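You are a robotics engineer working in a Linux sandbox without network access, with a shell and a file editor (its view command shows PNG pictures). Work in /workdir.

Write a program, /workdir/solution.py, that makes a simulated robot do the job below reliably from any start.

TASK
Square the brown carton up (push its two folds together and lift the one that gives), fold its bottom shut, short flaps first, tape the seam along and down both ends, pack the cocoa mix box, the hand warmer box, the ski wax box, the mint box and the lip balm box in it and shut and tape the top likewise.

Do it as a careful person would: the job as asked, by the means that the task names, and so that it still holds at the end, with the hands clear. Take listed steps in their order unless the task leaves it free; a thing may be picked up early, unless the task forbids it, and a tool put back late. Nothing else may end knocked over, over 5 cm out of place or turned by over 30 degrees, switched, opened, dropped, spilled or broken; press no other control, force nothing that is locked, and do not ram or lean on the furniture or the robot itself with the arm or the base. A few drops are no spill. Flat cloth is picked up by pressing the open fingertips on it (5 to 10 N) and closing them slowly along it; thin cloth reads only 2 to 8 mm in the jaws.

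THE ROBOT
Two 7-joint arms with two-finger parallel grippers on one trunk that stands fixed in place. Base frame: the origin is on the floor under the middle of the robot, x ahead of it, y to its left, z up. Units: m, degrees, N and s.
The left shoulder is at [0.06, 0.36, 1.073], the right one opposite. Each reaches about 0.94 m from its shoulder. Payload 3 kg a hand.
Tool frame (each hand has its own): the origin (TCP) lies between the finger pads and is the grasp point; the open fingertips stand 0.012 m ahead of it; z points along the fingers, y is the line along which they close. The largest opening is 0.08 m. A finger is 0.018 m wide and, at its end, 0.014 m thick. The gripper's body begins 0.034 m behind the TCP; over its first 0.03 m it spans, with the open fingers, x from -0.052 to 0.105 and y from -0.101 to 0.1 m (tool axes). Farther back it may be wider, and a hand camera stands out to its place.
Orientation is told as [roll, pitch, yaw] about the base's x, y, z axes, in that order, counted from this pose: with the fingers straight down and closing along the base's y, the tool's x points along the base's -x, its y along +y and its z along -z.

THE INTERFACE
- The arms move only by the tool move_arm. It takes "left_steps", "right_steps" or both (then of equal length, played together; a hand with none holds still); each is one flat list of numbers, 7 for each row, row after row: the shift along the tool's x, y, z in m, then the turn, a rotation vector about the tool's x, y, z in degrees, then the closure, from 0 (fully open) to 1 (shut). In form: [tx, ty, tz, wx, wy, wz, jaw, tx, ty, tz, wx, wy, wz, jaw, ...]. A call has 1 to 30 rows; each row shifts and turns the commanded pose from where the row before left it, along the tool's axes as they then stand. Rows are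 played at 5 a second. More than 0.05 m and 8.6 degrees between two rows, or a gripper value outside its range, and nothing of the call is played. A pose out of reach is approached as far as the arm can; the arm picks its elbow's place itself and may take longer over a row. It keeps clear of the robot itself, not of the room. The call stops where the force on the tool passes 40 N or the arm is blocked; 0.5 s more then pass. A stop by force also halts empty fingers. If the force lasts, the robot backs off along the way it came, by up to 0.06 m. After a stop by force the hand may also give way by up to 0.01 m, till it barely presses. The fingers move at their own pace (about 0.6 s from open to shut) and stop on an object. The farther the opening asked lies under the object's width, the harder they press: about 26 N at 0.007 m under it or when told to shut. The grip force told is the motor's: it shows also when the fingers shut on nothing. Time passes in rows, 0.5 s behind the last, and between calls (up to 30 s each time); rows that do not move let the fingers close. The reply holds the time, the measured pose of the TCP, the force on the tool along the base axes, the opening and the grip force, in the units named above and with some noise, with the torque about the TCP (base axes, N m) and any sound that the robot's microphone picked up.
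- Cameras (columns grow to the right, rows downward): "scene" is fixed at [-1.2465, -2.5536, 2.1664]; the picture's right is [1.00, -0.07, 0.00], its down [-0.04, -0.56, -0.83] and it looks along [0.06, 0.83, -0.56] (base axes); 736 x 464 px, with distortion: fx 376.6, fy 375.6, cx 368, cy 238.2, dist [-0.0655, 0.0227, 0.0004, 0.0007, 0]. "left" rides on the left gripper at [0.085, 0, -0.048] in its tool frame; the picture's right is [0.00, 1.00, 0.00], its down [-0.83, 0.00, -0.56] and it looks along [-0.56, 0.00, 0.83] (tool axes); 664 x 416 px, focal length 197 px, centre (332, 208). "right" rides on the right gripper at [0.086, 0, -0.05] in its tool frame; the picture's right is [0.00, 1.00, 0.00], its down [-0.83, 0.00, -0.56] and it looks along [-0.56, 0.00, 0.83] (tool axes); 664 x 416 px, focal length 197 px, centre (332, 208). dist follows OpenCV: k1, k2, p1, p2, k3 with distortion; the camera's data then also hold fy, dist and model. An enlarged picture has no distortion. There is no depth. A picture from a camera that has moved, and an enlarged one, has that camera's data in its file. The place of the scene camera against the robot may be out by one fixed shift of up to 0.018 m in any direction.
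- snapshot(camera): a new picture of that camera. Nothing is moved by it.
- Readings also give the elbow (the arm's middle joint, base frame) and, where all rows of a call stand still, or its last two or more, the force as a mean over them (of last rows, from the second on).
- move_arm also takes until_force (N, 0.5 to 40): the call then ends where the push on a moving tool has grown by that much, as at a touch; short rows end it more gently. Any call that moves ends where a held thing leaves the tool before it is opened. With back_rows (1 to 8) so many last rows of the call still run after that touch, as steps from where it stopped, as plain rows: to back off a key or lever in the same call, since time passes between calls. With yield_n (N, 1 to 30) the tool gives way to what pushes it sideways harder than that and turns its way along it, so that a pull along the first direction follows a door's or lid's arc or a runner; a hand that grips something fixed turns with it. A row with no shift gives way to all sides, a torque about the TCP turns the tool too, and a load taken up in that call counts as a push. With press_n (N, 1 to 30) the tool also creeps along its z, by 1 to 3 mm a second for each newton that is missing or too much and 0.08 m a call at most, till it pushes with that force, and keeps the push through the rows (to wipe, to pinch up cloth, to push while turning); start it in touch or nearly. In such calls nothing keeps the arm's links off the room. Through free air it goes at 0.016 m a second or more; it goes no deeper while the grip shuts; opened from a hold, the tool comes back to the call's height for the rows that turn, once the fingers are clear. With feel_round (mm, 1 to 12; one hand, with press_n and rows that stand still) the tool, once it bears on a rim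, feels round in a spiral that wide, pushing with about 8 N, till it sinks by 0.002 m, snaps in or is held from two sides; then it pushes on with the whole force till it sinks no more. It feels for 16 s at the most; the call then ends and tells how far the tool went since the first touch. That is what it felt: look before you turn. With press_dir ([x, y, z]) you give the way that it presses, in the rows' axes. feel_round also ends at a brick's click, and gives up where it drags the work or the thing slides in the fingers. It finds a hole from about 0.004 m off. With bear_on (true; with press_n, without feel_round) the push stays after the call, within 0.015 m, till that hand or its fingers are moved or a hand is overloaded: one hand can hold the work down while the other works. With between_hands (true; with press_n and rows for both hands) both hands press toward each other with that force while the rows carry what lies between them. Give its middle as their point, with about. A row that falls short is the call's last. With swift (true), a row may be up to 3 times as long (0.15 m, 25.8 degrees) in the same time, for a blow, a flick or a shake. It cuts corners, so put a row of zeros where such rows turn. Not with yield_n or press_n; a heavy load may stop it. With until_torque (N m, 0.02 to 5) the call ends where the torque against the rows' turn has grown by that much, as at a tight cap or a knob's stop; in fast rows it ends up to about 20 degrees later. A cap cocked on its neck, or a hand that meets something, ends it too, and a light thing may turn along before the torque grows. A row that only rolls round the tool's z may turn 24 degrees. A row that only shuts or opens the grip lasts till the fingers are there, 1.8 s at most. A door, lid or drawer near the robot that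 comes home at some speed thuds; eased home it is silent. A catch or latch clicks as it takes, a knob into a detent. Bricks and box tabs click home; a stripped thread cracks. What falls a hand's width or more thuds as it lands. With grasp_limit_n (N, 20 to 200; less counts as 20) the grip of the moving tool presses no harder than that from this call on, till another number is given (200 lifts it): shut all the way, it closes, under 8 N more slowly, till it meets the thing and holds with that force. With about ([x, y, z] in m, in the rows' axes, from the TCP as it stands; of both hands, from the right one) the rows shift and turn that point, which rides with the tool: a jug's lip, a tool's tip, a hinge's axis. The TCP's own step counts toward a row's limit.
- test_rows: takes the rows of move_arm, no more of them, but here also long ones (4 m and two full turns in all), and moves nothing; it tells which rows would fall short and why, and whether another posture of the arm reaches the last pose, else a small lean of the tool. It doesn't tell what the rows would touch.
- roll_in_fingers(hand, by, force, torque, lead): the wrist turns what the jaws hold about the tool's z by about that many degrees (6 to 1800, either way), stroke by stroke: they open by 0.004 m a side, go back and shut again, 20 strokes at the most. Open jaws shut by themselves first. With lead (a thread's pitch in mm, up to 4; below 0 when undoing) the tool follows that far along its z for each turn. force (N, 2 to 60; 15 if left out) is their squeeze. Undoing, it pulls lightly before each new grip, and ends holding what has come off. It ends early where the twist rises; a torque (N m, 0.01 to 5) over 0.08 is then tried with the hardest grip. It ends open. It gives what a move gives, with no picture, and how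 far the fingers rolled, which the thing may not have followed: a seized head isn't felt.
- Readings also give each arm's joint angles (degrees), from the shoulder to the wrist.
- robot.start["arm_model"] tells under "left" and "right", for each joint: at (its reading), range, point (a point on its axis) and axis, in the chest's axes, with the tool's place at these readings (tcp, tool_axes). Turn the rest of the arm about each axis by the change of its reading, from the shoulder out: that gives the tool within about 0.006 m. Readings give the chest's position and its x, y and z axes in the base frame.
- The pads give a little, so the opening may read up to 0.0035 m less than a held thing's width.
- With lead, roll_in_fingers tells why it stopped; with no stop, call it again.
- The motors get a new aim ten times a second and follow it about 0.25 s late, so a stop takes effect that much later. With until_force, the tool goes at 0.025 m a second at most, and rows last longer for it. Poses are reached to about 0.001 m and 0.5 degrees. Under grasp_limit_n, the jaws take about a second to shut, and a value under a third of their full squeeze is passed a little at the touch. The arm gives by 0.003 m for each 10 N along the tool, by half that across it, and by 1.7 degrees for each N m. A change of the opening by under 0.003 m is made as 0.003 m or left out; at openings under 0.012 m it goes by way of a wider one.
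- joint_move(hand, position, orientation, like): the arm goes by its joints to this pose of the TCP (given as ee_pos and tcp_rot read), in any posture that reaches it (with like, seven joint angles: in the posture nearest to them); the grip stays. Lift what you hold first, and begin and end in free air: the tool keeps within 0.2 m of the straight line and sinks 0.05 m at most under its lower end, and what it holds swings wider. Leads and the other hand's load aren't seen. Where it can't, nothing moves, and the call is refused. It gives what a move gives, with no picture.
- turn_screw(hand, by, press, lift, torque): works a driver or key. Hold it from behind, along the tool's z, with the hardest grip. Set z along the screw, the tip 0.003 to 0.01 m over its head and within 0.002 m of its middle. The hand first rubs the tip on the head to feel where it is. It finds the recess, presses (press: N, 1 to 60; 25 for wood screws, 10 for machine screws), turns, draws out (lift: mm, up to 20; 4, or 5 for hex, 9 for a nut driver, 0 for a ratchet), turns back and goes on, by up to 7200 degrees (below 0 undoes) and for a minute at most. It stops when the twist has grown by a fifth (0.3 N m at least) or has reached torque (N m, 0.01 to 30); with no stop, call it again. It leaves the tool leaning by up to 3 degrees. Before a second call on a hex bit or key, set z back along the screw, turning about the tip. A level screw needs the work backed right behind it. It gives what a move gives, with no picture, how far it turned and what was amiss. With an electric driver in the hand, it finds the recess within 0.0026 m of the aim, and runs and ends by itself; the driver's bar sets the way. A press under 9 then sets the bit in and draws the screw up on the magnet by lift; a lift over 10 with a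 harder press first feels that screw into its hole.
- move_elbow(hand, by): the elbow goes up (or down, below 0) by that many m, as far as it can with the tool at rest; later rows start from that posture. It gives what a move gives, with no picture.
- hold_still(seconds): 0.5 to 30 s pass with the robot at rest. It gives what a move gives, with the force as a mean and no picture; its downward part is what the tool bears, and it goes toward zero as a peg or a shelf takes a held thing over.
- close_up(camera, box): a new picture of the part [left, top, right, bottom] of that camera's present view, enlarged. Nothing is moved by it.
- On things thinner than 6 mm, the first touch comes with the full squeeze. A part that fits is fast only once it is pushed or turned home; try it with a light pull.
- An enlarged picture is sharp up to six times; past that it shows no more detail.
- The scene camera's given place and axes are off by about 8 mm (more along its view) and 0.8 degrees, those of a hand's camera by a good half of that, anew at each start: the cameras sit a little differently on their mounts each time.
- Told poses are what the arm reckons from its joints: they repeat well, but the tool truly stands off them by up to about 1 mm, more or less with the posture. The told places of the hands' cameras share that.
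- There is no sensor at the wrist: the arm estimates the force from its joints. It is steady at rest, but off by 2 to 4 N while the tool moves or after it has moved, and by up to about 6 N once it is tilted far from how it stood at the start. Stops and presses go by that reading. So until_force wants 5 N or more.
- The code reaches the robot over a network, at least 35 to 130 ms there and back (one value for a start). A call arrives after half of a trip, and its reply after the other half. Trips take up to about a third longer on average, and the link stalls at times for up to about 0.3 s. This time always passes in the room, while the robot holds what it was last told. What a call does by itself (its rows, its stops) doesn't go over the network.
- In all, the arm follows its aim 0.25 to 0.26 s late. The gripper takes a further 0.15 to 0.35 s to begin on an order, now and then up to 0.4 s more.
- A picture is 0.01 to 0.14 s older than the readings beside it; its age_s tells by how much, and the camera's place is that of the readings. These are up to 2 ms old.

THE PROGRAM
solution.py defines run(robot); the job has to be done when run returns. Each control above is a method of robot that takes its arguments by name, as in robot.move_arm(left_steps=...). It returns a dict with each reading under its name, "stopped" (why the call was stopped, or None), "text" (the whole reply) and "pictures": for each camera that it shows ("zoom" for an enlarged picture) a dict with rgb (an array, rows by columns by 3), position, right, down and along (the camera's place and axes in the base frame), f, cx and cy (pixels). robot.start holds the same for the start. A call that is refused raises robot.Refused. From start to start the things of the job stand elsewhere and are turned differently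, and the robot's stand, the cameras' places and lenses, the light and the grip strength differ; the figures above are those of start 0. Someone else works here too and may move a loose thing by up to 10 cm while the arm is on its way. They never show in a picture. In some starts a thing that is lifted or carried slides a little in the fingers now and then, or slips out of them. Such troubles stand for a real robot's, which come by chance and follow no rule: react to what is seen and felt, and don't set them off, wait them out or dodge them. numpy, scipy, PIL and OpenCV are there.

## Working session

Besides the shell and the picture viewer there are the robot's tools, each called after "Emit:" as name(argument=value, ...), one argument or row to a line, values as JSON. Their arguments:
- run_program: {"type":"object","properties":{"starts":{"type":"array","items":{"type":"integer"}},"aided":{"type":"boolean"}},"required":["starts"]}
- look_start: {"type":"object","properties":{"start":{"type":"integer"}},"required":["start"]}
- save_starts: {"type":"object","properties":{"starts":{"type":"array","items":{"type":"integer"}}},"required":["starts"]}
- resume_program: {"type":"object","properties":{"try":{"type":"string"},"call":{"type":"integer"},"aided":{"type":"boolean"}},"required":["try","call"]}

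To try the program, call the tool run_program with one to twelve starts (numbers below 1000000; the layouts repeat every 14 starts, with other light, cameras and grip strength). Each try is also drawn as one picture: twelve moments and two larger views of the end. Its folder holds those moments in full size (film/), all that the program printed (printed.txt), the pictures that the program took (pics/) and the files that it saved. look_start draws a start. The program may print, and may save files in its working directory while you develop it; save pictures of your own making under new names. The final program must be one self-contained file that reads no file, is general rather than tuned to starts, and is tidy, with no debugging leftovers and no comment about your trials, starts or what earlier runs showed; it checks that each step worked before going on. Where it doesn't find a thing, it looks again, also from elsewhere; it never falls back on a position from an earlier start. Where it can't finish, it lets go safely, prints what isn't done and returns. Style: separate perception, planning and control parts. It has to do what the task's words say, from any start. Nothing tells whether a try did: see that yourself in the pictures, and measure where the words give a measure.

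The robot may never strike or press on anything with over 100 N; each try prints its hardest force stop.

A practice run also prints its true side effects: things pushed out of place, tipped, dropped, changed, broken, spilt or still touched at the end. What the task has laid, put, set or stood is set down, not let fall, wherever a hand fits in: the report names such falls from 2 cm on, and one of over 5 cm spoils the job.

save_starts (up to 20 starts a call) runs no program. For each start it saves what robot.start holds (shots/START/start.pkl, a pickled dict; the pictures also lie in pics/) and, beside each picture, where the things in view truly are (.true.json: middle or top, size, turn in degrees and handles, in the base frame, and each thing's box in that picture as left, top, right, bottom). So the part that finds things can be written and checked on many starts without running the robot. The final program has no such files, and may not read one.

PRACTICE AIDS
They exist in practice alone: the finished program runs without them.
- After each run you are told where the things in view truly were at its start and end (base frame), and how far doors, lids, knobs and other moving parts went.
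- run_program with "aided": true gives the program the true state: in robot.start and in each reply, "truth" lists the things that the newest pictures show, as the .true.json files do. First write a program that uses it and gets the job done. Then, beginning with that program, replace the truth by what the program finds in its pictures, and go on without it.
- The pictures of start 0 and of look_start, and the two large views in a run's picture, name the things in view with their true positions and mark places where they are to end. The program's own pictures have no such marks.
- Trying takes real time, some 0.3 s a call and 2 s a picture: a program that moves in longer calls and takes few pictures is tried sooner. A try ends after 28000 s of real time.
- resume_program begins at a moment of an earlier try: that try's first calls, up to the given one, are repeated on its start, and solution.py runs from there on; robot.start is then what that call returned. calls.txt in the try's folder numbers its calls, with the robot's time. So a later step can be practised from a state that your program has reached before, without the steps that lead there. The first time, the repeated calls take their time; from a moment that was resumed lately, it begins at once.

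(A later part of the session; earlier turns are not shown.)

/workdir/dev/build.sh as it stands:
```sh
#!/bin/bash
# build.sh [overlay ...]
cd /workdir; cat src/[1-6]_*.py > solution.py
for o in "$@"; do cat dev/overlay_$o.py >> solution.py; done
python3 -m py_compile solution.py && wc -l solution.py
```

```bash
cd /workdir; cat src/6_job.py
```

```text
# ======================================================================================
# The job
# ======================================================================================

TRIES = 5


class Job:
    """The steps of the work. Each looks first, acts, and checks what came of it."""

    def __init__(self, robot):
        self.arms = Arms(robot)
        self.eyes = Eyes(robot, self.arms)
        self.scene = None
        self.surveyed = False
        self.held = None  # a hand, and the thing that it holds with its pose in the tool frame
        self.held_gap = None
        self.gun_home = None  # where the tape gun was taken from, until it is back
        self.strip_laid = False  # by the sound of it, until the tape has been looked at

    def steps(self):
        def shutting(end):
            return [(f"fold the short {end} flaps", self.fold_short),
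                    (f"fold the long {end} flaps", self.fold_long),
                    (f"tape the {end}", self.tape),
                    (f"put the tape gun back from the {end}", self.return_gun)]

        return [("find the things", self.survey),
                ("make room for the carton", self.make_room),
                ("square the carton up", self.square),
                ("stand the carton bottom up", lambda: self.turn_over("standing")),
                ("spread the long bottom flaps", self.spread),
                *shutting("bottom"),
                ("tip the carton on its end", lambda: self.turn_over("lying")),
                ("stand the carton upright", lambda: self.turn_over("standing")),
                ("make room for packing", self.make_room),
                ("spread the long top flaps", self.spread),
                *[(f"pack the {name}", lambda name=name: self.pack(name)) for name in GOODS],
                *shutting("top")]

    # ---- Getting about ----

    def travel(self, goals, step=0.036):
        for hand in goals:
            self.arms.resync(hand)
        load = self.held[1] if self.held and self.held[0] in goals else None
        twists = {hand: self.arms.twist(hand) for hand in goals}
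        self.arms.move(transit(self.scene, self.arms.aim, twists, goals, load), step, 8)

    def park(self, *hands):
        goals = {hand: parked(hand, self.scene.table) for hand in hands}
        if any(self.arms.aim[hand].apart(goal)[0] > 0.01 for hand, goal in goals.items()):
            self.travel(goals)

    def unwind(self):
        holding = self.held[0] if self.held else None
        for hand in SIDE:
            if hand != holding and self.arms.is_wound_up(hand):
                self.park(hand)
                self.arms.unwind(hand)

    def approach(self, plan, update):
        """Brings hands to the start of a plan, and looks from there. Plans anew for as long
        as that shows the work to lie elsewhere. Gives the rest of the paths."""
        paths = plan()
        for _ in range(5):
            self.travel({hand: path[0] for hand, path in paths.items()})
            update(self.eyes.look(*paths))
            paths = plan()
            if all(np.less(self.arms.aim[hand].apart(path[0]), (0.015, 8)).all()
                   for hand, path in paths.items()):
                self.arms.move(part(paths, 0, 1))
                return part(paths, 1)
        raise Trouble("the work does not stay where it is seen")

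    def approach_carton(self, plan):
        """The plan is for the carton as seen last. If it is not there, it is looked for."""
        is_sure = False

        def update(views):
            nonlocal is_sure
            if self.held:
                self.see_held(views)
            if not (is_sure or is_there(self.past_held(views), self.scene)):
                before = self.scene.carton
                is_sure = is_same_place(self.see_carton(), before)

        return self.approach(lambda: plan(self.scene.carton), update)

    # ---- Holding ----

    def take_hold(self, hand, thing, width, force):
        """Shuts the jaws on a thing, checks their gap, and lifts it."""
        self.held, self.held_gap = (hand, thing), width
        self.arms.grip(hand, 0.0, grasp_limit_n=force)
        if not self.is_holding():
            self.let_go(min(width + 2 * PICK_PLAY, FULL_GAP), 0.06)
            raise Trouble(f"the {thing.name} is not in the fingers")
        self.arms.move({hand: [self.arms.aim[hand] + 0.05 * Z]}, 0.012)

    def is_holding(self):
        self.arms.wait(0.5)
        return abs(self.arms.pose(self.held[0]).gap - self.held_gap) < 0.006

    def let_go(self, gap, rise):
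        hand = self.held[0]
        self.arms.grip(hand, gap)
        self.held = None
        self.arms.move({hand: [self.arms.aim[hand] + rise * Z]}, 0.015)

    # ---- Looking ----

    def survey(self):
        """Finds the things, the table's height and the true places of the hands' cameras."""
        arms = self.arms
        height = max(SHOULDER[2], *(arms.pose(hand).p[2] for hand in SIDE))
        arms.move({hand: [arms.aim[hand] + (height - arms.aim[hand].p[2]) * Z,
                          Pose((0.6, WORK_PLACE[1] + 0.24 * side, SHOULDER[2]), tool(), FULL_GAP)]
                   for hand, side in SIDE.items()}, 0.036, 8)
        self.scene, self.eyes.mounts = Scene(USUAL_TABLE), {hand: Pose() for hand in SIDE}
        views = self.eyes.look(*SIDE)
        carton = self.search("carton", lambda views: find_flat_carton(views, USUAL_TABLE), views)
        self.scene = Scene(carton.pose.p[2], carton)
        for yaw in (-25, 50, 120):
            above = {hand: Pose((0, 0.16 * side, 0.26), tool(-side * yaw, 10), FULL_GAP)
                     for hand, side in SIDE.items()}
            self.travel({hand: carton.pose @ pose for hand, pose in above.items()})
            views += self.eyes.look(*SIDE)
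        self.scene, self.eyes.mounts = calibrated(views, self.scene)
        self.see_gun(views)
        for name in GOODS:
            self.see_box(name, views)
        self.scene, self.eyes.mounts = calibrated(views, self.scene, self.feel_table())
        with suppress(Trouble):  # the job can be done without it
            self.scene.leaflet = self.search(
                Leaflet.name, lambda views: find_leaflet(views, self.scene.table), views)
        self.surveyed = True

    def feel_table(self):
        """The table's height, by a light touch at a free spot near the carton."""
        scene = self.scene
        spots = [Pose((x, y, scene.table + TIP), tool(), 0.0)
                 for x in np.arange(0.58, 0.8, 0.04) for y in np.arange(-0.44, 0.37, 0.04)]
        blocks = scene.blocks()
        spot = max(spots, key=lambda pose: clearance(hand_points(pose), blocks))
        hand = hand_for(spot.p)
        self.travel({hand: spot + 0.05 * Z})
        self.arms.move({hand: [spot + 0.015 * Z]})
        if not self.arms.move({hand: [spot + -0.02 * Z]}, 0.003, until_force=6):
            raise Trouble("the table is not felt where it is seen")
        table = self.arms.pose(hand).p[2] - TIP - 0.0005
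        self.arms.move({hand: [spot + 0.05 * Z]}, 0.02)
        return table

    def search(self, name, find, views=()):
        """What a finder makes of these views, or else of views from ever other places."""
        found = find(views) if views else None
        views = []
        for goals in lookouts(self.scene):
            if found:
                break
            if self.held:
                goals[self.held[0]] = goals[self.held[0]].with_gap(None)
            self.travel(goals)
            views += self.past_held(self.eyes.look(*SIDE))
            found = find(views)
        if not found:
            raise Trouble(f"the {name} is not seen")
        return found

    def expect(self, carton):
        """What the carton is about to become. Until it is seen again, it may also be as it was."""
        self.scene.instead.append(self.scene.carton)
        self.scene.carton = carton

    def see_carton(self, bends=()):
        scene = self.scene
        scene.carton = self.search("carton", lambda views: find_carton(views, scene, bends))
        scene.instead = []
        return scene.carton

    def see_box(self, name, views):
        scene = self.scene
        scene.loose[name] = self.search(name, lambda views: find_box(views, name, scene), views)
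        inside = Box(name, scene.carton.pose.inverse() @ scene.loose[name].pose)
        if scene.carton.is_open() and is_inside(inside):
            scene.packed[name] = inside
            del scene.loose[name]

    def see_gun(self, views):
        self.scene.gun = self.search("tape gun", lambda views: find_gun(views, self.scene), views)

    def see_all(self, bends=()):
        self.see_carton(bends)
        self.park(*SIDE)
        views = self.eyes.look(*SIDE)
        self.see_gun(views)
        for name in list(self.scene.loose):
            with suppress(Trouble):  # it may lie under the gun, and is looked for again in its turn
                self.see_box(name, views)

    def past_held(self, views):
        """New views, knowing that a held thing hides part of them."""
        if self.held is None:
            return views
        hand, thing = self.held
        blocks = [block.placed(self.arms.pose(hand)) for block in thing.blocks()]
        return [view.behind(blocks) for view in views]

    def see_held(self, views):
        """Measures how the held thing sits in the fingers."""
        hand, thing = self.held
        pose = self.arms.pose(hand)
        seen = find_held(views, replace(thing, pose=pose @ thing.pose), pose)
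        if seen is None:
            raise Trouble(f"the {thing.name} is not seen in the hand")
        self.held = hand, replace(seen, pose=pose.inverse() @ seen.pose)

    # ---- Boxes on the table ----

    def make_room(self):
        """Moves the boxes that are in the way, or could not be grasped later, to better places."""
        scene = self.scene
        for _ in range(12):
            room = needed_room(scene)
            futures = {name: packing_scene(scene, name) for name in GOODS}

            def is_clear(box, margin=0.012):
                return clearance(room, box.blocks()) > margin

            def is_good(box, margin=0.012):
                return is_clear(box, margin) and grasp_to_pack(
                    futures[box.name], box, usual_grips()[box.name], margin)

            boxes = sorted(scene.loose.values(), key=lambda box: -box.pose.p[0])
            in_the_way = [box.name for box in boxes if not is_clear(box, 0.005)]
            awkward = [box.name for box in boxes if not is_good(box, 0.005)]
            if not (any(self.shift(name, is_good) for name in awkward)
                    or any(self.shift(name, is_clear) for name in in_the_way)):
                break
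        if in_the_way:
            raise Trouble(f"the {in_the_way[0]} is in the way")

    def shift(self, name, is_good):
        """Brings a box one move nearer to lying flat at a good place, if there is a way."""
        scene, box = self.scene, self.scene.loose[name]

        def can_grasp(box):
            return any(any_grasps(scene, box))

        if toppling(scene, box):
            self.topple(name)
        elif grasp_to_move(scene, box, is_good):
            self.take_box(name, lambda box: grasp_to_move(scene, box, is_good))
            self.lay_box_down(is_good)
        elif not can_grasp(box) and dragging(scene, box, can_grasp):
            hand, (start, end) = self.approach_box(
                name, lambda box: dragging(scene, box, can_grasp), itemgetter(0))
            self.drag(hand, start, end, force=8)
            scene.loose[name] = Box(name, scene.loose[name].pose + (end.p - start.p))
            self.see_box(name, self.eyes.look(hand))
        else:
            return False
        return True

    def approach_box(self, name, plan, first_pose):
        """Brings the nearer hand over a box. Gives that hand, and the plan for the box."""
        plans = []

        def paths():
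            box = self.scene.loose[name]
            plans.append((hand_for(box.pose.p), plan(box)))
            hand, result = plans[-1]
            if result is None:
                raise Trouble(f"the {name} cannot be handled where it lies")
            self.park(*(other for other in SIDE if other != hand))
            return {hand: [first_pose(result) + 0.07 * Z]}

        self.approach(paths, lambda views: self.see_box(name, views))
        return plans[-1]

    def topple(self, name):
        hand, way = self.approach_box(name, lambda box: toppling(self.scene, box), itemgetter(0))
        self.arms.move({hand: way[:1]}, 0.01)
        self.arms.move({hand: way[1:]}, 0.005)
        self.arms.move({hand: [way[-1] + 0.1 * Z]}, 0.02)
        self.see_box(name, self.eyes.look(hand))

    def drag(self, hand, start, end, force):
        arms = self.arms
        arms.move({hand: [start + 0.004 * Z]}, 0.01, until_force=8)
        down = dict(press_n=force, press_dir=(-Z @ start.R).tolist())
        arms.move({hand: [arms.aim[hand]] * 6}, **down)
        is_borne = arms.aim[hand].p[2] > start.p[2] - 0.01
        if is_borne:
            arms.move({hand: [arms.aim[hand]] * 4 + [arms.aim[hand] @ start.inverse() @ end]},
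                      0.007, 2, **down)
        arms.move({hand: [arms.aim[hand] + 0.09 * Z]}, 0.015)
        if not is_borne:
            raise Trouble("nothing is felt under the fingers")

    def take_box(self, name, plan):
        arms = self.arms
        hand, (grasp, held) = self.approach_box(name, plan, itemgetter(0))
        arms.move({hand: [grasp]}, 0.01)
        self.scene.loose[name] = Box(name, grasp @ held.pose)
        self.take_hold(hand, held, np.abs(held.pose.R[1]) @ held.size, force=20)

    def lay_box_down(self, is_good):
        hand, box = self.held
        old = self.scene.loose[box.name].pose

        def plan():
            release = (laying_down(self.scene, hand, self.held[1], old, is_good)
                       or laying_down(self.scene, hand, self.held[1], old, lambda box: True))
            if release is None:
                raise Trouble(f"there is no room for the {box.name}")
            return release

        self.travel({hand: plan().with_gap(0.0) + 0.04 * Z})
        self.see_held(self.eyes.look(hand))
        release = plan()
        if np.greater(release.apart(self.arms.aim[hand]), (0.05, 25)).any():
            self.travel({hand: release.with_gap(0.0) + 0.04 * Z})
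        self.arms.move({hand: [release.with_gap(0.0) + up * Z for up in (0.04, 0.001)]}, 0.007)
        self.scene.loose[box.name] = Box(box.name, release @ self.held[1].pose)
        self.let_go(release.gap, 0.08)
        self.see_box(box.name, self.eyes.look(hand))

    # ---- The carton ----

    def bring_in_reach(self):
        for _ in range(3):
            self.make_room()
            moved = place_to_square(self.scene.carton)
            if moved is self.scene.carton:
                return
            self.park(*SIDE)
            (hand, way), = self.approach_carton(lambda carton: sliding(self.scene, moved)).items()
            self.expect(moved)
            self.drag(hand, *way, force=10)
            self.see_all()
        raise Trouble("the carton does not come within reach")

    def square(self):
        arms = self.arms
        if self.scene.carton.stance == "flat":
            self.bring_in_reach()
            beside = self.approach_carton(lambda carton: part(squaring(carton)[0][0], 0, 2))
            arms.move(beside, 0.012)
            (together, over, back, leave), squared = squaring(self.scene.carton)
            self.expect(replace(self.scene.carton, skew=70))
            self.expect(squared)
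            arms.move(part(together, 2), 0.002)
            arms.move(over, 0.012, 8)
            arms.wait(10)  # card keeps more of a fold that is held for a while
            arms.move(back, 0.012, 8)
            arms.move(leave, 0.012)
        if self.see_carton().stance != "lying" or abs(self.scene.carton.skew) > 25:
            raise Trouble("the carton has not stayed square")

    def carry(self, plan):
        self.make_room()
        self.approach_carton(lambda carton: plan(carton)[0][0][0])
        stages, result = plan(self.scene.carton)
        self.expect(result)
        for paths, step in stages[1:]:
            self.arms.move(paths, step)
        self.see_carton()

    def turn_over(self, stance):
        if self.scene.carton.stance != stance:
            self.carry(turning_over)
        if self.scene.carton.stance != stance:
            raise Trouble("the carton has not turned over")

    def centre(self):
        """Only at the work place are both ends of the carton within reach."""
        for _ in range(2):
            off = self.scene.carton.pose.apart(work_pose(self.scene.table))
            if np.greater(off, (0.011, 2.5)).any():
                self.carry(centring)

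    def spread(self):
        self.centre()
        paths = self.approach_carton(spreading)
        self.expect(self.scene.carton.bent(LONG_FLAPS, SPREAD))
        self.arms.move(part(paths, 0, -1))
        self.arms.wait(10)
        self.arms.move(part(paths, -1), 0.02)
        if self.see_carton(LONG_FLAPS).flaps[LONG_FLAPS].max() > -45:
            raise Trouble("the long flaps have not stayed spread")

    def fold_short(self):
        paths = self.approach_carton(folding_short)
        self.expect(self.scene.carton.bent(SHORT_FLAPS, 60))
        self.arms.move(part(paths, 0, 1), 0.012)
        self.arms.move(part(paths, 1, -1), 0.006)
        self.arms.wait(12)
        self.arms.move(part(paths, -1), 0.02)
        if self.see_carton(SHORT_FLAPS).flaps[SHORT_FLAPS].min() < 50:
            raise Trouble("the short flaps have not stayed folded")

    def fold_long(self):
        """The short flaps are held down until the first long flap lies on them."""
        arms = self.arms
        self.park("left")
        hold = self.approach_carton(holding_short)
        arms.move(part(hold, 0, 1))
        carton, folds = self.scene.carton, {}
        for hand, number in zip(SIDE, LONG_FLAPS):
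            folds.update(folding_long(carton, hand))
            self.travel({hand: folds[hand][0]})
            arms.move({hand: folds[hand][1:-1]})
            self.expect(self.scene.carton.bent([number, *SHORT_FLAPS], (42, 87, 87)))
            if hand == "left":
                arms.move(part(hold, 1), 0.02)
        arms.wait(10)
        arms.move(part(folds, -1), 0.015)
        if self.see_carton(LONG_FLAPS).flaps[LONG_FLAPS].min() < 28:
            raise Trouble("the long flaps have not stayed folded")

    # ---- Taping ----

    def tape(self):
        if not self.strip_laid:
            self.lay_strip()
        scene, carton = self.scene, self.scene.carton
        for aside in (0, 0.12):
            self.travel({"left": carton_viewpoints(carton)["left"] + -aside * Y})
            views = self.eyes.look("left")
            scene.carton = find_carton(views, replace(scene, instead=[])) or carton
            if is_taped(views[0], scene.carton):
                scene.instead, self.strip_laid = [], False
                return
        self.strip_laid = False
        raise Trouble("the tape is not seen on the seam")

    def lay_strip(self):
        """The left hand holds the flaps shut while the right one draws the gun over them.
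        Tape rips as it is laid, and snaps where it ends."""
        arms, scene = self.arms, self.scene
        self.ready_gun()
        self.centre()
        self.park("right")
        arms.move(self.approach_carton(holding_seam), 0.006)
        self.expect(scene.carton.bent(LONG_FLAPS + SHORT_FLAPS, 90))
        self.travel({"right": carton_viewpoints(scene.carton)["right"] + -0.06 * Y})
        carton = scene.carton = find_carton(self.eyes.look(*SIDE), scene) or scene.carton
        self.take_gun()
        arms.move(part(holding_seam(carton), -1), 0.004)
        self.travel({"right": self.gun_hand(GUN_READY)})
        far, seam, near = [arms.sounds_of(stroke)
                           for stroke in (self.tape_far_wall, self.tape_seam, self.tape_near_wall)]
        self.strip_laid = (all("rip" in sounds for sounds in (far, seam, near))
                           and "snap" not in far[-1:] + seam + near[:1])
        self.guide(from_near_wall(), 0.025)
        arms.move(part(holding_beside_seam(carton), 5), 0.015)
        if not self.strip_laid:
            raise Trouble("the tape was not heard to go on in one piece")

    def gun_hand(self, key):
        return gun_at(self.scene.carton, *key) @ self.held[1].pose.inverse()

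    def guide(self, keys, step):
        self.arms.move({"right": [self.gun_hand(key) for key in keys]}, step, 6)

    def press_roller(self, direction, force, most, sound="rip"):
        """Feels forward until the tape is heard. Gives how far it went."""
        return self.arms.press("right", self.scene.carton.pose.R @ direction, force, most, sound)

    def tape_far_wall(self):
        keys = to_far_wall()
        self.guide(keys[:1], 0.03)
        self.see_held(self.eyes.look("left"))  # the handle blinds the right hand's camera
        self.guide(keys, 0.012)
        touch = keys[-1][0] - self.press_roller(-X, 5.5, 0.026)
        for along in touch - (0.001, 0.004, 0.007):
            self.guide([(along, up - TAPE_DOWN, FAR_SLOPE) for up in (0, 0.006)], 0.003)
            if "rip" in self.arms.heard:
                break
        self.guide([(along - 0.002, -0.004, FAR_SLOPE)], 0.005)

    def tape_seam(self):
        """Halfway along, the left hand gets out of the gun's way."""
        beside, keys = holding_beside_seam(self.scene.carton), over_far_edge()
        self.guide(keys, 0.005)
        far_half, near_half = along_seam(keys[-1][1] - self.press_roller(-Z, 8, 0.016) - 0.0005)
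        self.guide(far_half, 0.006)
        self.arms.move(part(beside, 0, 1), 0.01)
        self.arms.move(part(beside, 1, 4), 0.03, 8)
        self.arms.move(part(beside, 4, 5), 0.005)
        self.guide(near_half, 0.007)

    def tape_near_wall(self):
        along, height, slope = along_seam(0)[1][-1]
        along += self.press_roller(X, 7, 0.016) + 0.0015
        self.guide([(along, height, slope), (along + 0.0015, -TAPE_DOWN, slope)], 0.005)
        self.guide([(along, -TAPE_DOWN, CUTTING_SLOPE)], 0.012)
        if "snap" not in self.arms.heard:
            self.press_roller(X, 5, 0.008, "snap")

    def ready_gun(self):
        """A gun that has fallen is brought to lie so that it can be taken."""
        scene = self.scene
        for _ in range(7):
            if can_take(scene, scene.gun):
                return
            self.gun_home = self.gun_home or scene.gun.pose
            self.park("left")
            if hoisting(scene, scene.gun):
                self.swing_gun_over()
            else:
                self.drag_gun()
        raise Trouble("the tape gun does not lie so that it can be taken")

    def approach_gun(self, hand, plan):
        """Brings a hand over the first pose of the plan for the gun, and gives that plan."""
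        def paths():
            poses = plan(self.scene.gun)
            if poses is None:
                raise Trouble("the tape gun cannot be handled where it lies")
            return {hand: [poses[0] + 0.08 * Z]}

        self.approach(paths, self.see_gun)
        return plan(self.scene.gun)

    def drag_gun(self):
        scene = self.scene
        hand = hand_for(scene.gun.bulk().pose.p)
        start, end = self.approach_gun(hand, lambda gun: fetching(scene, gun))
        self.drag(hand, start, end, force=14)
        scene.gun = Gun(scene.gun.pose + (end.p - start.p))
        self.see_all()

    def swing_gun_over(self):
        arms, scene = self.arms, self.scene
        pinch, hanging = self.approach_gun("right", lambda gun: hoisting(scene, gun))
        way = unhoisting(scene, self.gun_home, np.sign(pinch.R[:, 1] @ scene.gun.pose.R[:, 1]))
        arms.move({"right": [pinch]}, 0.01)
        arms.grip("right", 0.0, grasp_limit_n=20)
        try:
            if abs(arms.pose("right").gap - HANDLE.size[1]) > 0.006:
                raise Trouble("the tape gun is not in the fingers")
            arms.move({"right": [hanging]}, 0.015)
            self.travel({"right": way[0]}, step=0.015)
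            arms.move({"right": way}, 0.012)
        finally:
            arms.grip("right", pinch.gap)
        arms.move({"right": [arms.aim["right"] + 0.08 * Z]}, 0.015)
        self.see_all()

    def take_gun(self):
        arms = self.arms
        paths = self.approach(lambda: taking_gun(self.scene.gun), self.see_gun)
        arms.move(part(paths, 0, 2), 0.012)
        arms.move(part(paths, 2, 3), 0.002)
        arms.move(part(paths, 3), 0.001, until_force=10)
        arms.move({"right": [arms.aim["right"] + 0.0015 * Z]})
        self.gun_home = self.gun_home or self.scene.gun.pose
        sunk = arms.pose("right").p[2] - self.scene.gun.pose.p[2] - GUN_GRIP.p[2]
        self.take_hold("right", Gun((GUN_GRIP + sunk * Z).inverse()), HANDLE.size[1], force=200)

    def return_gun(self):
        if self.gun_home is None:
            return
        arms = self.arms
        if self.held is None:
            self.ready_gun()
            self.take_gun()
        down = self.gun_home @ self.held[1].pose.inverse()
        self.travel({"right": down + 0.05 * Z})
        arms.move({"right": [down + 0.015 * Z]})
        if arms.move({"right": [down]}, 0.002, until_force=8):
            arms.move({"right": [arms.aim["right"] + 0.001 * Z]})
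        self.scene.gun = Gun(self.gun_home)
        self.let_go(0.048, 0.08)
        self.see_gun(self.eyes.look("right"))
        if np.greater(self.scene.gun.pose.apart(self.gun_home), (0.025, 12)).any():
            raise Trouble("the tape gun does not lie where it belongs")
        self.gun_home = None

    # ---- Packing ----

    def pack(self, name):
        arms, scene = self.arms, self.scene
        if name in scene.packed:
            return
        slot, grips = slot_and_grips(scene.packed, name)
        for _ in range(4):
            if grasp_to_pack(scene, scene.loose[name], grips):
                break
            self.shift(name, lambda box: grasp_to_pack(scene, box, grips, 0.012))
        self.take_box(name, lambda box: grasp_to_pack(scene, box, grips))
        hand, box = self.held

        def plan(carton):
            release = setting_down(scene.packed, slot, self.held[1])[0]
            if release is None:
                raise Trouble(f"the {name} cannot be lowered into the carton as it is held")
            release = carton.pose @ release.with_gap(0.0)
            return {hand: [release + 0.14 * Z, release + 0.03 * Z, release]}

        paths = self.approach_carton(plan)
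        arms.move(part(paths, 0, 1), 0.012)
        arms.move(part(paths, 1), 0.004)
        scene.loose[name] = Box(name, scene.carton.pose @ slot + box.size[2] / 2 * Z)
        self.let_go(box.size[1] + RELEASE_PLAY, 0.13)
        self.see_box(name, self.eyes.look(hand))
        if name not in scene.packed:
            raise Trouble(f"the {name} does not lie well in the carton")

    # ---- After a trouble ----

    def draw_off(self):
        """Takes the hands off the work, and puts down what they hold."""
        arms, scene = self.arms, self.scene
        scene.missed = arms.missed
        if self.held and not self.is_holding():
            self.held = None
        for hand in ("right", "left"):  # tape that is still on the gun must not lift the carton
            arms.resync(hand)
            for pose, step in zip(rising(hand, arms.aim[hand], scene.table), (0.005, 0.02)):
                with suppress(Trouble):
                    arms.move({hand: [pose]}, step)
            if arms.is_overstretched(hand):
                arms.unwind(hand)
        if self.held and isinstance(self.held[1], Gun):
            self.return_gun()
        elif self.held:
            self.lay_box_down(lambda box: True)

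    def recover(self):
        self.draw_off()
        self.see_all(LONG_FLAPS + SHORT_FLAPS)

    def attempt(self, what, step):
        """Tells if a step was done, in at most a few tries."""
        for tries in range(TRIES):
            try:
                if self.surveyed:
                    if tries:
                        self.recover()
                    self.unwind()
                step()
                return True
            except Trouble as trouble:
                print(f"Trying to {what}: {trouble}.")
        return False

    def give_up(self):
        for _ in range(TRIES if self.scene else 0):
            with suppress(Trouble):
                self.draw_off()
                self.park(*SIDE)
                return


def run(robot):
    job = Job(robot)
    steps = job.steps()
    for index, (what, step) in enumerate(steps):
        if not job.attempt(what, step):
            job.give_up()
            print("Not done: " + "; ".join(what for what, _ in steps[index:]) + ".")
            return
    job.attempt("take the hands away", lambda: job.park(*SIDE))
```

```bash
cd /workdir; grep -n "^def \|^class \|^# ----" src/4_planning.py; sed -n '/^def taking_gun/,$p' src/4_planning.py | tail -150
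```

```text
29:def placed(frame, paths):
33:def part(paths, start, stop=None):
37:def work_pose(table):
41:# ---- Reach and ways through free air ----
43:def wrist_twist(hand, orientation):
48:def toward_shoulder(hand, point):
52:def shoulder_and_wrist(hand, pose):
58:def stretch(hand, pose):
62:def in_reach(hand, pose):
69:def forearm_points(hand, pose):
77:def transit(scene, starts, twists, goals, load=None):
103:def rising(hand, pose, table):
113:def parked(hand, table):
117:def carton_viewpoints(carton):
124:def lookouts(scene):
133:# ---- Squaring the carton up and turning it over ----
135:def at_folds(carton, opening, lift, left_tilt, right_tilt, play, shift=0.0):
148:def squaring(carton):
179:def wall_grip(frame, spot, roll, slant, reach):
192:def carrying(carton, result, tip, lift, spot, roll, slants):
220:def turning_over(carton):
232:def place_to_square(carton):
249:def sliding(scene, moved):
261:def centring(carton):
267:# ---- Folding the flaps of the upper end ----
269:def long_hinge(side):
273:def short_hinge(side):
277:def on_flap(hinge, angle, radius, orientation, gap, face=1, finger=0):
293:def spreading(carton):
309:def folding_short(carton):
324:def holding_short(carton):
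332:def folding_long(carton, hand):
346:def holding_seam(carton):
355:def holding_beside_seam(carton):
365:# ---- Taping ----
367:def taking_gun(gun):
375:def gun_at(carton, along, height, slope, aside=0.0):
385:def to_far_wall():
390:def over_far_edge():
397:def along_seam(height):
407:def from_near_wall():
412:# ---- Packing: all in the frame of the carton ----
414:def slots(packed, name):
436:def setting_down(packed, slot, held):
467:def slot_and_grips(packed, name):
485:def usual_grips():
494:def is_inside(box):
499:# ---- Grasping a box ----
501:def is_free(scene, hand, pose, blocks, margin):
511:def hand_for(point):
515:def grasp_to_pack(scene, box, grips, margin=0.004):
527:# ---- Moving a box to where it is out of the way and can be grasped ----
529:def any_grasps(scene, box):
549:def laying_down(scene, hand, held, old, is_good):
573:def grasp_to_move(scene, box, is_good):
580:def toppling(scene, box):
602:def fingers_on(scene, thing, shift, blocks):
619:def dragging(scene, thing, can_grasp):
647:def packing_scene(scene, name):
655:def needed_room(scene):
667:# ---- Getting a tape gun back that has slipped out of the fingers ----
669:def can_take(scene, gun):
675:def fetching(scene, gun):
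689:def hoisting(scene, gun):
708:def unhoisting(scene, home, side):
    return next(((grasp, held) for grasp, held in islice(any_grasps(scene, box), 6)
                 if laying_down(scene, hand, held, grasp @ held.pose, is_good)), None)


def toppling(scene, box):
    """For a box on its side or end: the fingertips' way that pushes it over, or None."""
    if abs(box.pose.R[2, 2]) > sin(8):
        return None
    hand, blocks = hand_for(box.pose.p), scene.blocks(without=[box.name])
    thickness, height = box.size[2], np.abs(box.pose.R[2]) @ box.size
    for pitch, side, half_turn in product((0, 20, -20), (1, -1), (0, 180)):
        heading = bearing(side * box.pose.R[:, 2])
        edge = level(*box.pose.p[:2], scene.table, heading) @ Pose(thickness / 2 * X)
        fallen = Box(box.name, edge @ Pose(R=turn(90 * Y)) @ edge.inverse() @ box.pose)
        fingers = Pose(R=tool(half_turn, pitch), gap=0.02)
        lead = max((fingers @ (x, 0, TIP) for x in (FINGER_HALF, -FINGER_HALF)), key=X.dot)
        touches = [turn(angle * Y) @ (-thickness, 0, height - 0.009) for angle in range(0, 51, 10)]
        way = [edge @ (fingers + (touch - lead)) for touch in [touches[0] - 0.02 * X, *touches]]
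        points = skin(fallen)
        if (clearance(points, blocks) > 0.012 and points[:, 0].min() > WORK_AREA[0][0]
                and points[:, 0].max() < WORK_AREA[0][1]
                and all(is_free(scene, hand, pose, blocks, 0.006) for pose in way[::3])):
            return way
    return None


def fingers_on(scene, thing, shift, blocks):
    """A hand's pose with its fingertips on a thing, from which it can go on by a shift."""
    bulk = thing.bulk()
    hand, (length, width, height) = hand_for(bulk.pose.p), bulk.size
    yaws = (90, 270, 60, 120, 240, 300, 0, 180, 30, 150, 210, 330)
    for nearer, pitch, yaw in product((0, width / 2 - 0.008), (0, 20, 30, 40), yaws):
        span = min(length / max(abs(sin(yaw)), 1e-3), width / max(abs(cos(yaw)), 1e-3))
        grip = Pose((height / 2 + TIP * cos(pitch) + FINGER_HALF * sin(pitch)) * Z,
                    tool(yaw, pitch), max(span - 0.048 - nearer, 0.012))
        grip += np.multiply(grip.p - grip @ (FINGER_HALF * (pitch > 0), 0, TIP), (1, 1, 0))
        pose = bulk.pose @ grip + nearer * toward_shoulder(hand, bulk.pose.p)
        if all(is_free(scene, hand, pose + share * shift, blocks, 0.008)
               for share in (0, 0.5, 1)):
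            return pose
    return None


def dragging(scene, thing, can_grasp):
    """For a thing that cannot be grasped: the hand's poses on its top before and after the
    shortest shift that takes it well out to where it can be; or None."""
    blocks = scene.blocks(without=[thing.name])
    points, near_end = skin(thing), thing.bulk().corners()[:, 0].min()

    def is_clear(shift):
        """The gun may shove those boxes aside that cannot get to the table's edge by it."""
        way = np.vstack([points + share * shift for share in np.linspace(0, 1, 8)])
        obstacles = [box for box in scene.loose.values() if isinstance(thing, Box)
                     or box.pose.p[0] + shift[0] < WORK_AREA[0][0] + 0.02]
        return all(clearance(way, other.blocks())
                   > min(clearance(points, other.blocks()) - 0.001, 0.006)
                   for other in (scene.carton, scene.leaflet, *obstacles)
                   if other and other.name != thing.name)

    distances = (0.03, 0.045, 0.06, 0.09, 0.12, 0.15, 0.2, 0.25)
    for distance, heading in product(distances, range(0, 360, 10)):
        shift = distance * turn(heading * Z) @ X
        if (thing.lies_flat() and near_end + shift[0] > WORK_AREA[0][0] and is_clear(shift)
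                and all(can_grasp(replace(thing, pose=thing.pose + share * shift))
                        for share in (0.8, 1))):
            pose = fingers_on(scene, thing, shift, blocks)
            if pose:
                return pose, pose + shift
    return None


def packing_scene(scene, name):
    """The table as it will be when a box's turn to be packed has come."""
    carton = Carton(work_pose(scene.table), "standing").bent([4, 5, 6, 7], 90)
    later = list(GOODS)[list(GOODS).index(name):]
    return replace(scene, carton=carton.bent(LONG_FLAPS, SPREAD), packed={},
                   loose={other: box for other, box in scene.loose.items() if other in later})


def needed_room(scene):
    """Points just over the table that the hands and the carton will pass through."""
    clouds = [Block(work_pose(scene.table), (0.3, 0.2, 0.02)).surface(0.015)]
    if scene.carton.stance == "flat":
        carton = place_to_square(scene.carton)
        clouds += [skin(carton)] * (carton is not scene.carton)
        for paths in squaring(carton)[0]:
            clouds += [hand_points(pose) for path in paths.values() for pose in path]
    points = np.vstack(clouds)
    return points[points[:, 2] < scene.table + 0.06]


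# ---- Getting a tape gun back that has slipped out of the fingers ----

def can_take(scene, gun):
    """Whether the gun lies so that it can be taken for taping."""
    grasp, blocks = gun.pose @ GUN_GRIP.with_gap(0.048), scene.blocks(without=[gun.name])
    return gun.pose.R[2, 2] > cos(5) and is_free(scene, "right", grasp, blocks, 0.002)


def fetching(scene, gun):
    """The drag that brings the gun to where it can be handled, or at least nearer to that."""
    def is_handy(dragged):
        return can_take(scene, dragged) or hoisting(scene, dragged)

    def gain(dragged):
        before, after = (each.bulk().pose.p[:2] - GUN_PLACE for each in (gun, dragged))
        return np.linalg.norm(before) - np.linalg.norm(after)

    return (dragging(scene, gun, is_handy)
            or dragging(scene, gun, lambda dragged: gain(dragged) > 0.1)
            or dragging(scene, gun, lambda dragged: gain(dragged) > 0.03))


def hoisting(scene, gun):
    """The right hand's pose at the end of the handle, and the one above it at which the gun
    hangs from the fingers; or None."""
    end, across = gun.pose @ HANDLE_END, gun.pose.R[:, 1]
    if abs(across[2]) > sin(25):
        return None
    blocks, down = scene.blocks(without=[gun.name]), unit(across * across[2] - Z)
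    end[2] = max(end[2], scene.table + 0.019)
    for pitch, side, share in product((0, 20, -20, 40, -40), (1, -1), (0.7, 0.3, 0)):
        fingers = turn(pitch * across) @ down
        axes = np.column_stack([side * np.cross(across, fingers), side * across, fingers])
        pinch = Pose(end, axes, 0.055)
        hanging = pinch + (share * (gun.bulk().pose.p - end) + 0.33 * Z)
        if (in_reach("right", hanging) and is_free(scene, "right", pinch, blocks, 0.004)
                and clearance(pinch @ palm_points(), gun.blocks()) > 0.004):
            return pinch, hanging.with_gap(None)
    return None


def unhoisting(scene, home, side):
    """The way on which the hanging gun is swung away from the robot and laid on its proper side,
    near its home. It turns stiffly in the fingers, whose y lies along its own or, with side -1,
    against it."""
    blocks, fingers = scene.blocks(without=[Gun.name]), tool(90 - 90 * side)
    places = [level(0.82, home.p[1] + aside, home.p[2], yaw)
              for aside in (0, 0.03, -0.03, 0.06, 0.1, 0.15) for yaw in (0, -10, 10)]
    place = max(places, key=lambda pose: min(clearance(skin(Gun(pose)), blocks), 0.03))
    way = []
    for lean in range(9, 91, 9):  # about the roller's edge, which is drawn along a little
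        end = turn((90 - lean) * Y) @ (HANDLE_END + (-ROLLER_RADIUS, 0, GUN_AXIS_HEIGHT))
        edge = (ROLLER_RADIUS + 0.02 * (1 - lean / 90), 0, -GUN_AXIS_HEIGHT)
        way.append(Pose(edge + end, turn(0.5 * (lean - 90) * Y) @ fingers))
    backswing = Pose(way[0].p + (-0.12, 0, 0.055), turn(15 * Y) @ fingers)
    way = [backswing, way[0] + 0.055 * Z, way[0] + 0.01 * Z, *way[1:-1], way[-1] + 0.002 * Z]
    return [place @ pose for pose in way]
```

```bash
cd /workdir; cat dev/overlay_exp_gundrop.py; cat dev/drop.sh; cat dev/sum.sh; cat dev/resume.py; cat dev/overlay_log.py
```

```text
def exp_drop(s):
    arms=s.arms
    rng=np.random.default_rng(int(s.scene.gun.pose.p[0]*1e6)+SEED)
    for trial in range(TRIALS):
        if not s.attempt('take',lambda:(s.ready_gun(),s.centre(),s.park('left'),s.take_gun())): break
        arms.resync('right')
        P=transit(s.scene,arms.aim,{'right':arms.twist('right')},{'right':s.gun_hand(GUN_READY)},s.held[1])['right']
        a,b=[s.gun_hand(k) for k in to_far_wall()[:2]]
        P+=[P[-1].toward(a,k/8) for k in range(1,9)]+[a.toward(b,k/3) for k in range(1,4)]
        k=int(rng.uniform(0.2,0.97)*len(P))
        log('PROBE drop',trial,k,len(P))
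        with suppress(Trouble): arms.move({'right':P[:max(k-20,1)]},0.036,8); arms.move({'right':P[max(k-20,1):k]+[p.with_gap(0.06) for p in P[k:k+3]]},0.036,8)
        arms.wait(1); s.eyes.look(*SIDE); log('PROBE lies',TT('red tape gun'))
        s.upset=True
        def back():
            try: s.return_gun()
            except Trouble as t: log('TROUBLE',t); raise
        ok=s.attempt('return',back); log('PROBE result',ok,TT('red tape gun'))
        if not ok: break
    raise SystemExit
Job.tape=exp_drop
TRIES=3; SEED=0; TRIALS=4
#!/bin/bash
for d in /workdir/runs/$1*; do echo $d; grep "PROBE\|TROUBLE\|Error\|swing_gun\|drag_gun\|see gun.*\(OFF\|MOVED\)\|NOTF" $d/log.txt | sed 's/ q\[[^]]*\]//g' | sed "s/'name': 'red tape gun', //; s/'size.*'yaw/'yaw/; s/'box.*//; s/'foot_top.*//; s/ [bflr][BT]-*[0-9]*//g; s/ l wall[0-9]*//" | cut -c1-${2:-150} | head -${3:-70}; done
#!/bin/bash
# digest of runs: sum.sh 061
for d in /workdir/runs/$1_*/; do echo "## $d"; grep "TROUBLE\|OFF\|NOTFOUND\|MOVED\|out of reach\|^END\|stopped in\|thud\|Error" $d/log.txt | grep -v "as much as was asked" | grep -v "see \(held\|gun\).*tape gun.* ag0.[7-9][0-9] \(moved[^ ]* \)\?OFF" | grep -v "see box \[11, 12\]" | grep -v "see carton.*lying.*MOVED 0.0[01]. [0-3] *$" | sed 's/approached as far as the arm can//; s/(1 is at the shoulder)//' | cut -c1-${2:-210} | head -${3:-16}; done
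# resume.py RUN_NUMBER CALL : appends an overlay that restores the job's state as it was at that call
import sys,glob,pickle,base64
a=sys.argv[1].split("_"); d=glob.glob(f"/workdir/runs/{int(a[0]):03d}_"+("start"+a[1] if len(a)>1 else "*")+"/")[0]; D=pickle.load(open(d+"dev.pkl","rb"))
if len(sys.argv)<3: print({k:v[0] for k,v in D['states'].items()}); sys.exit()
c=int(sys.argv[2]); blob=base64.b64encode(pickle.dumps(D['states'][c])).decode()
open('/workdir/solution.py','a').write(f'''

import base64
def unplain(x):
    if isinstance(x,tuple) and x and isinstance(x[0],str):
        k=x[0]
        if k=='Pose': return Pose(*x[1:])
        if k in('Box','Gun','Carton','Scene','Leaflet'): return globals()[k](*[unplain(v) for v in x[1:]])
    if isinstance(x,dict): return {{k:unplain(v) for k,v in x.items()}}
    if isinstance(x,list): return [unplain(v) for v in x]
    return x
_all_steps=Job.steps
def _resumed(s):
    what,scene,home,mounts=pickle.loads(base64.b64decode("{blob}"))
    s.scene,s.gun_home=unplain(scene),unplain(home); DEV['call']={c}; s.surveyed=True
    if mounts is not None: s.eyes.mounts=unplain(mounts)
    steps=_all_steps(s); return steps[[w for w,_ in steps].index(what):]
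Job.steps=_resumed
''')
print(d,c,D['states'][c][0])


# ---------------- development overlay: logging ----------------
import builtins, json, pickle, os, time, traceback
from scipy.optimize import least_squares
def log(*a):
    with open('log.txt','a') as f: builtins.print(*a,file=f)
DEV=dict(q=1,truth=[],n=0,job=None,call=0,shots=[],t=0)
def fmt(v,k=1000): return str(np.round(np.asarray(v,float)*k).astype(int).tolist()).replace(', ',',')
def brief():
    s={t['name'].replace('brown carton ','').replace(' flap','').replace(' bottom','B').replace(' top','T').replace('ack','').replace('ront','').replace('eft','').replace('ight',''):round(t['now']) for t in DEV['truth'] if 'now' in t and abs(t['now'])>2 and abs(t['now']-90)>1.5 and t['name'] not in('brown carton right wall','brown carton back wall')}
    t=TT('brown carton')
    return ' '.join(f'{k}{v}' for k,v in sorted(s.items()))+(f" {fmt(t['centre'])}{t['yaw']:.0f}/{t['tilt']}" if t else '')
def TT(name): return next((t for t in DEV['truth'] if t['name']==name),None)
class Spy:
    def __init__(s,robot): s._r=robot; s.start=robot.start; s.Refused=robot.Refused; DEV['truth']=robot.start.get('truth') or []
    def __getattr__(s,name):
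        f=getattr(s._r,name)
        def call(**kw):
            r=f(**kw); DEV['call']+=1; DEV['t']=r.get('time',DEV['t'])
            if name=='snapshot':
                DEV['shots'].append(dict(call=DEV['call'],hand=kw['camera'],truth=r.get('truth'),pic={k:v for k,v in r['pictures'][kw['camera']].items() if k!='rgb'},reading={k:v for k,v in DEV['job'].arms.reading.items() if k not in('truth','pictures','arm_model','text')}))
                r['pictures'][kw['camera']]['call']=DEV['call']
                cv2.imwrite(f"s{DEV['call']:03d}.png",np.asarray(r['pictures'][kw['camera']]['rgb'])[:,:,::-1])
                if 'truth' in r:
                    fresh={t['name']:t for t in (DEV['truth'] if DEV.get('lastsnap')==DEV['call']-1 else [])}; fresh.update({t['name']:t for t in r['truth']}); DEV['truth']=list(fresh.values()); DEV['lastsnap']=DEV['call']
            else:
                if 'truth' in r: DEV['truth']=r['truth']
                hs=[h for h in SIDE if h+'_steps' in kw]
                who=[x.name for x in traceback.extract_stack()[-5:-1] if x.name not in('move','note','<lambda>','call','wrapped','run')]
                extra=[l for l in r['text'].split('\n') if l.strip() and not l.startswith(('left_','right_','chest','time')) and 'joints allow' not in l]
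                log(f"  {DEV['call']} t{r.get('time')} {'>'.join(who[-2:])}",' '.join(f"{h[0]}{fmt(r[h+'_ee_pos'])}F{fmt(r[h+'_force'],1)}w{r[h+'_grip_width']*1000:.0f}"+(' q'+fmt(r[h+'_joint angles'],1) if DEV.get('q') or name=='joint_move' else '') for h in hs+[kw.get('hand')]*('hand' in kw)),brief(),*[e[:150] for e in extra])
            return r
        return call
def plain(x):
    if isinstance(x,Pose): return ('Pose',x.p,x.R,x.gap)
    if isinstance(x,Box): return ('Box',x.name,plain(x.pose))
    if isinstance(x,Gun): return ('Gun',plain(x.pose))
    if isinstance(x,Leaflet): return ('Leaflet',plain(x.pose))
    if isinstance(x,Carton): return ('Carton',plain(x.pose),x.stance,x.skew,x.flaps)
    if isinstance(x,Scene): return ('Scene',x.table,plain(x.carton),plain(x.gun),plain(x.loose),plain(x.packed),plain(x.instead),[],plain(x.leaflet))
    if isinstance(x,dict): return ('View',x['call']) if 'rgb' in x else {k:plain(v) for k,v in x.items()}
    if isinstance(x,(list,tuple)): return [plain(v) for v in x]
    return x
DEV['cases']=[]
def show(x):
    if isinstance(x,Carton): return f"{x.stance}{fmt(x.pose.p)} yaw{x.pose.yaw:.1f} skew{x.skew:.1f} {fmt(x.flaps,1)}"
    if isinstance(x,(Box,Gun)): return f"{x.name}{fmt(x.pose.p)} yaw{x.pose.yaw:.1f} tilt{np.degrees(np.arccos(min(1,abs(x.pose.R[2,2])))):.0f}"
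    if isinstance(x,Scene): return f"table {x.table:.4f} "+'; '.join(show(t) for t in (x.carton,x.gun,*x.loose.values()) if t)
    return str(x)
_Job_init=Job.__init__
def _init(s,robot): _Job_init(s,robot); DEV['job']=s
Job.__init__=_init
_steps=Job.steps
def _logged_steps(s):
    def wrap(what,f):
        def wrapped():
            log(f"== {what} (call {DEV['call']}, t {DEV['t']})")
            DEV.setdefault('states',{})[DEV['call']]=(what,plain(s.scene),plain(s.gun_home),plain(getattr(s.eyes,'mounts',None)))
            try: f()
            except Trouble as t: log('TROUBLE',what,t); raise
        return wrapped
    return [(w,wrap(w,f)) for w,f in _steps(s)]
Job.steps=_logged_steps
_recover=Job.recover
def _logged_recover(s):
    log(f"== recover (call {DEV['call']})")
    try: _recover(s)
    except Trouble as t: log('TROUBLE recover',t); raise
Job.recover=_logged_recover
_run=run
def run(robot):
    t0=time.time()
    try: _run(Spy(robot))
    except SystemExit: pass
    except Exception as e: log(traceback.format_exc()); print('CRASH',repr(e))
    finally:
        pickle.dump({k:DEV.get(k) for k in ('shots','cases','states')},open('dev.pkl','wb')); log(f"END call {DEV['call']} t {DEV['t']} real {time.time()-t0:.0f} cpu {time.process_time():.0f}")
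```

```bash
cd /workdir; cp -r src bak/src_14a; sed -i 's/        s.upset=True/        with suppress(Trouble): s.recover()/' dev/overlay_exp_gundrop.py; dev/build.sh log check; python3 dev/mock.py 3 | tail -3; python3 dev/resume.py 75_17; dev/sum.sh 075 170 12 | sed -n '/start17/,/start18/p'
```

```text
2516 solution.py
  383 t0.0 park>travel l[560,280,1080]F[0,0,0]w80 q[0,0,0,120,0,60,0] r[560,-400,1080]F[0,0,0]w80 q[0,0,0,120,0,60,0]  heard: rip, rip, rip, rip
END call 383 t 0.0 real 23 cpu 23
mock done 3 take:coc take:min take:lip {}
{0: 'find the things', 16: 'make room for the carton', 61: 'square the carton up', 76: 'stand the carton bottom up', 90: 'spread the long bottom flaps', 101: 'fold the short bottom flaps', 114: 'fold the long bottom flaps', 130: 'tape the bottom', 160: 'tape the bottom'}
## /workdir/runs/075_start17/
  150 t338.1 lay_strip>travel r[730,-328,1180]F[4,0,2]w0 q[-49,23,43,97,65,74,69] bB86 fB86 [683,11,866]166/90 heard: thud stopped in row 21 (right hand): the held thing 
TROUBLE tape the bottom stopped in row 21 (right hand): the held thing left the tool; the commanded pose is now the measured one
   see gun [158, 159]: tape gun[647,-452,777] yaw168.5 tilt4 ag0.77 MOVED 0.239 176 OFF[-7,0,1]-1 fl0  
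   see box [158, 159]: mint box[661,-511,752] yaw-86.5 tilt0 ag0.94 MOVED 0.009 4  
   see gun [162]: tape gun[652,-454,769] yaw168.4 tilt6 ag0.94 MOVED 0.010 6 OFF[-2,0,-7]0 fl0  
  183 t417.9 swing_gun_over>grip r[528,-364,776]F[-1,-1,2]w55 q[-25,25,20,140,-28,18,-151] bB40 fB40 lB86 rB86 [682,10,866]166/90 heard: thud
   see gun [189, 190]: None  NOTFOUND 
   see gun [192, 193]: None  NOTFOUND 
   see gun [195, 196]: None 4s NOTFOUND 
   see gun [198, 199]: None 5s NOTFOUND 
   see gun [201, 202]: None 6s NOTFOUND 
TROUBLE tape the bottom the tape gun is not seen
## /workdir/runs/075_start18/
```

```bash
cd /workdir; python3 dev/resume.py 75_17 160
```

```text
/workdir/runs/075_start17/ 160 tape the bottom
```

Emit:
resume_program(
  try="075_start17",
  call=160,
  aided=true,
)

```text
start 17: the program ran to its end; ended at 1191 s after 388 calls; force stops 0; side effects: cocoa mix box was let fall 2 cm into its place; ski wax box was let fall 3 cm into its place; picture: runs/076_start17/film.png
truly, at the start (base frame, m): brown carton middle [0.679, 0.067, 0.742], turned -81.0 degrees; cocoa mix box middle [0.898, 0.119, 0.758], turned 177.0 degrees; brown carton inside top [0.635, 0.06, 0.818], turned -81.0 degrees; hand warmer box middle [0.858, 0.254, 0.758], turned 3.0 degrees; ski wax box middle [0.712, 0.27, 0.754], turned 112.0 degrees; mint box middle [0.772, -0.265, 0.752], turned 131.0 degrees; lip balm box middle [0.588, -0.274, 0.751], turned -33.0 degrees; brown carton back bottom flap middle [0.615, -0.095, 0.751], turned to 0.0 degrees (shut 90.0, open 0.0); brown carton back wall middle [0.703, -0.081, 0.751], turned to 178.0 degrees (shut 90.0, open 0.0); red tape gun middle [0.743, -0.401, 0.769], turned 2.0 degrees; brown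 carton left bottom flap middle [0.59, 0.088, 0.748], turned to 0.0 degrees (shut 90.0, open 0.0); brown carton left wall middle [0.673, 0.102, 0.748], turned to 2.0 degrees (shut 90.0, open 0.0); brown carton back top flap middle [0.791, -0.066, 0.751], turned to 0.0 degrees (shut 90.0, open 0.0); brown carton front bottom flap middle [0.591, 0.053, 0.742], turned to 0.0 degrees (shut 90.0, open 0.0); brown carton left top flap middle [0.757, 0.116, 0.748], turned to 0.0 degrees (shut 90.0, open 0.0)
truly, at the end (base frame, m): brown carton middle [0.682, 0.014, 0.792], turned -15.0 degrees; red tape gun middle [0.754, -0.402, 0.769], turned 1.0 degrees; brown carton back top flap middle [0.652, -0.098, 0.843], turned to 90.3 degrees (shut 90.0, open 0.0); brown carton back wall middle [0.643, -0.134, 0.792], turned to 90.1 degrees (shut 90.0, open 0.0); brown carton front top flap middle [0.672, -0.023, 0.843], turned to 90.3 degrees (shut 90.0, open 0.0); brown carton left top flap middle [0.591, -0.041, 0.839], turned to 90.0 degrees (shut 90.0, open 0.0); brown carton left wall middle [0.554, -0.032, 0.792], turned to 89.9 degrees (shut 90.0, open 0.0); brown carton right top flap middle [0.734, -0.079, 0.839], turned to 90.0 degrees (shut 90.0, open 0.0)
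truly, parts that move: brown carton back bottom flap turns from 90 (shut) to 0 (open) degrees: 0 at the start, -120.8 to 90.3 on the way, 90 at the end; brown carton back wall turns from 90 (shut) to 0 (open) degrees: 178 at the start, 45 to 178 on the way, 90.1 at the end; brown carton left bottom flap turns from 90 (shut) to 0 (open) degrees: 0 at the start, 0 to 100.8 on the way, 89.7 at the end; brown carton left wall turns from 90 (shut) to 0 (open) degrees: 2 at the start, 2 to 135 on the way, 89.9 at the end; brown carton back top flap turns from 90 (shut) to 0 (open) degrees: 0 at the start, -122.6 to 90.3 on the way, 90.3 at the end; brown carton front bottom flap turns from 90 (shut) to 0 (open) degrees: 0 at the start, -123.7 to 90.5 on the way, 90 at the end; brown carton left top flap turns from 90 (shut) to 0 (open) degrees: 0 at the start, 0 to 100.7 on the way, 90 at the end; brown carton front top flap turns from 90 (shut) to 0 (open) degrees: 0 at the start, -121 to 90.5 on the way, 90.3 at the end
Trying to pack the mint box: stopped in row 4 (right hand): the held thing left the tool; the commanded pose is now the measured one.
Trying to put the tape gun back from the top: stopped in row 8 (right hand): the held thing left the tool; the commanded pose is now the measured one.
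```

```bash
cd /workdir; dev/sum.sh 076 170 24; for s in 15 16 18 19 20; do python3 dev/resume.py 75_$s | grep -o "[0-9]*: 'tape the [a-z]*'" | tr '\n' ' '; echo; done
```

```text
## /workdir/runs/076_start17/
   see gun [162]: tape gun[652,-454,770] yaw168.3 tilt5 ag0.93 MOVED 0.008 5 OFF[-2,0,-7]0 fl0  
   see gun [172, 173]: tape gun[613,-444,775] yaw168.1 tilt3 ag0.83 MOVED 0.009 6 OFF[-5,3,-1]-1 fl0  
   see gun [175]: tape gun[616,-444,768] yaw168.5 tilt1 ag0.93 MOVED 0.008 3 OFF[-2,3,-8]-0 fl0  
   see gun [189, 190]: tape gun[838,-450,769] yaw-9.7 tilt0 ag0.83 MOVED 0.222 179  
   see gun [251]: tape gun[895,-450,769] yaw1.0 tilt0 ag0.78 MOVED 0.010 1  
  351 t763.8 approach>travel r[664,-534,932]F[1,-1,2]w21 q[4,30,-28,101,33,64,48] bT-73 fT-72 [681,13,792]-15/90 stopped in row 4 (right hand): the held thing left the to
TROUBLE pack the mint box stopped in row 4 (right hand): the held thing left the tool; the commanded pose is now the measured one
   see box [359, 360]: mint box[706,-544,780] yaw0.0 tilt90 ag0.97 MOVED 0.061 178  
   see box [367]: mint box[709,-596,752] yaw90.5 tilt0 ag0.97 MOVED 0.060 90  
  491 t1065.8 return_gun>travel r[723,-362,999]F[3,2,4]w0 q[-24,23,15,106,57,56,21]  [682,14,792]-15/90 heard: thud stopped in row 8 (right hand): the held thing left the
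TROUBLE put the tape gun back from the top stopped in row 8 (right hand): the held thing left the tool; the commanded pose is now the measured one
   see gun [499, 500]: tape gun[1053,-429,777] yaw-76.6 tilt4 ag0.87 MOVED 0.160 177  
   see gun [513, 514]: tape gun[872,-492,769] yaw-76.2 tilt3 ag0.90 MOVED 0.011 3 OFF[-2,0,-7]1 fl0  
   see carton [527, 528]: standing[659,-61,740] yaw-15.5 skew-1.1 [83,80,86,103,90,90,90,90] ag0.66 OFF[-3,0,0]-1 fl12 6s 
   see gun [530, 531]: tape gun[832,-451,769] yaw-0.3 tilt0 ag0.87 MOVED 0.059 177  
END call 548 t 1191.0 real 1245 cpu 60
130: 'tape the bottom' 368: 'tape the top' 
131: 'tape the bottom' 354: 'tape the top' 
116: 'tape the bottom' 371: 'tape the top' 
121: 'tape the bottom' 341: 'tape the top' 
120: 'tape the bottom' 339: 'tape the top' 
```

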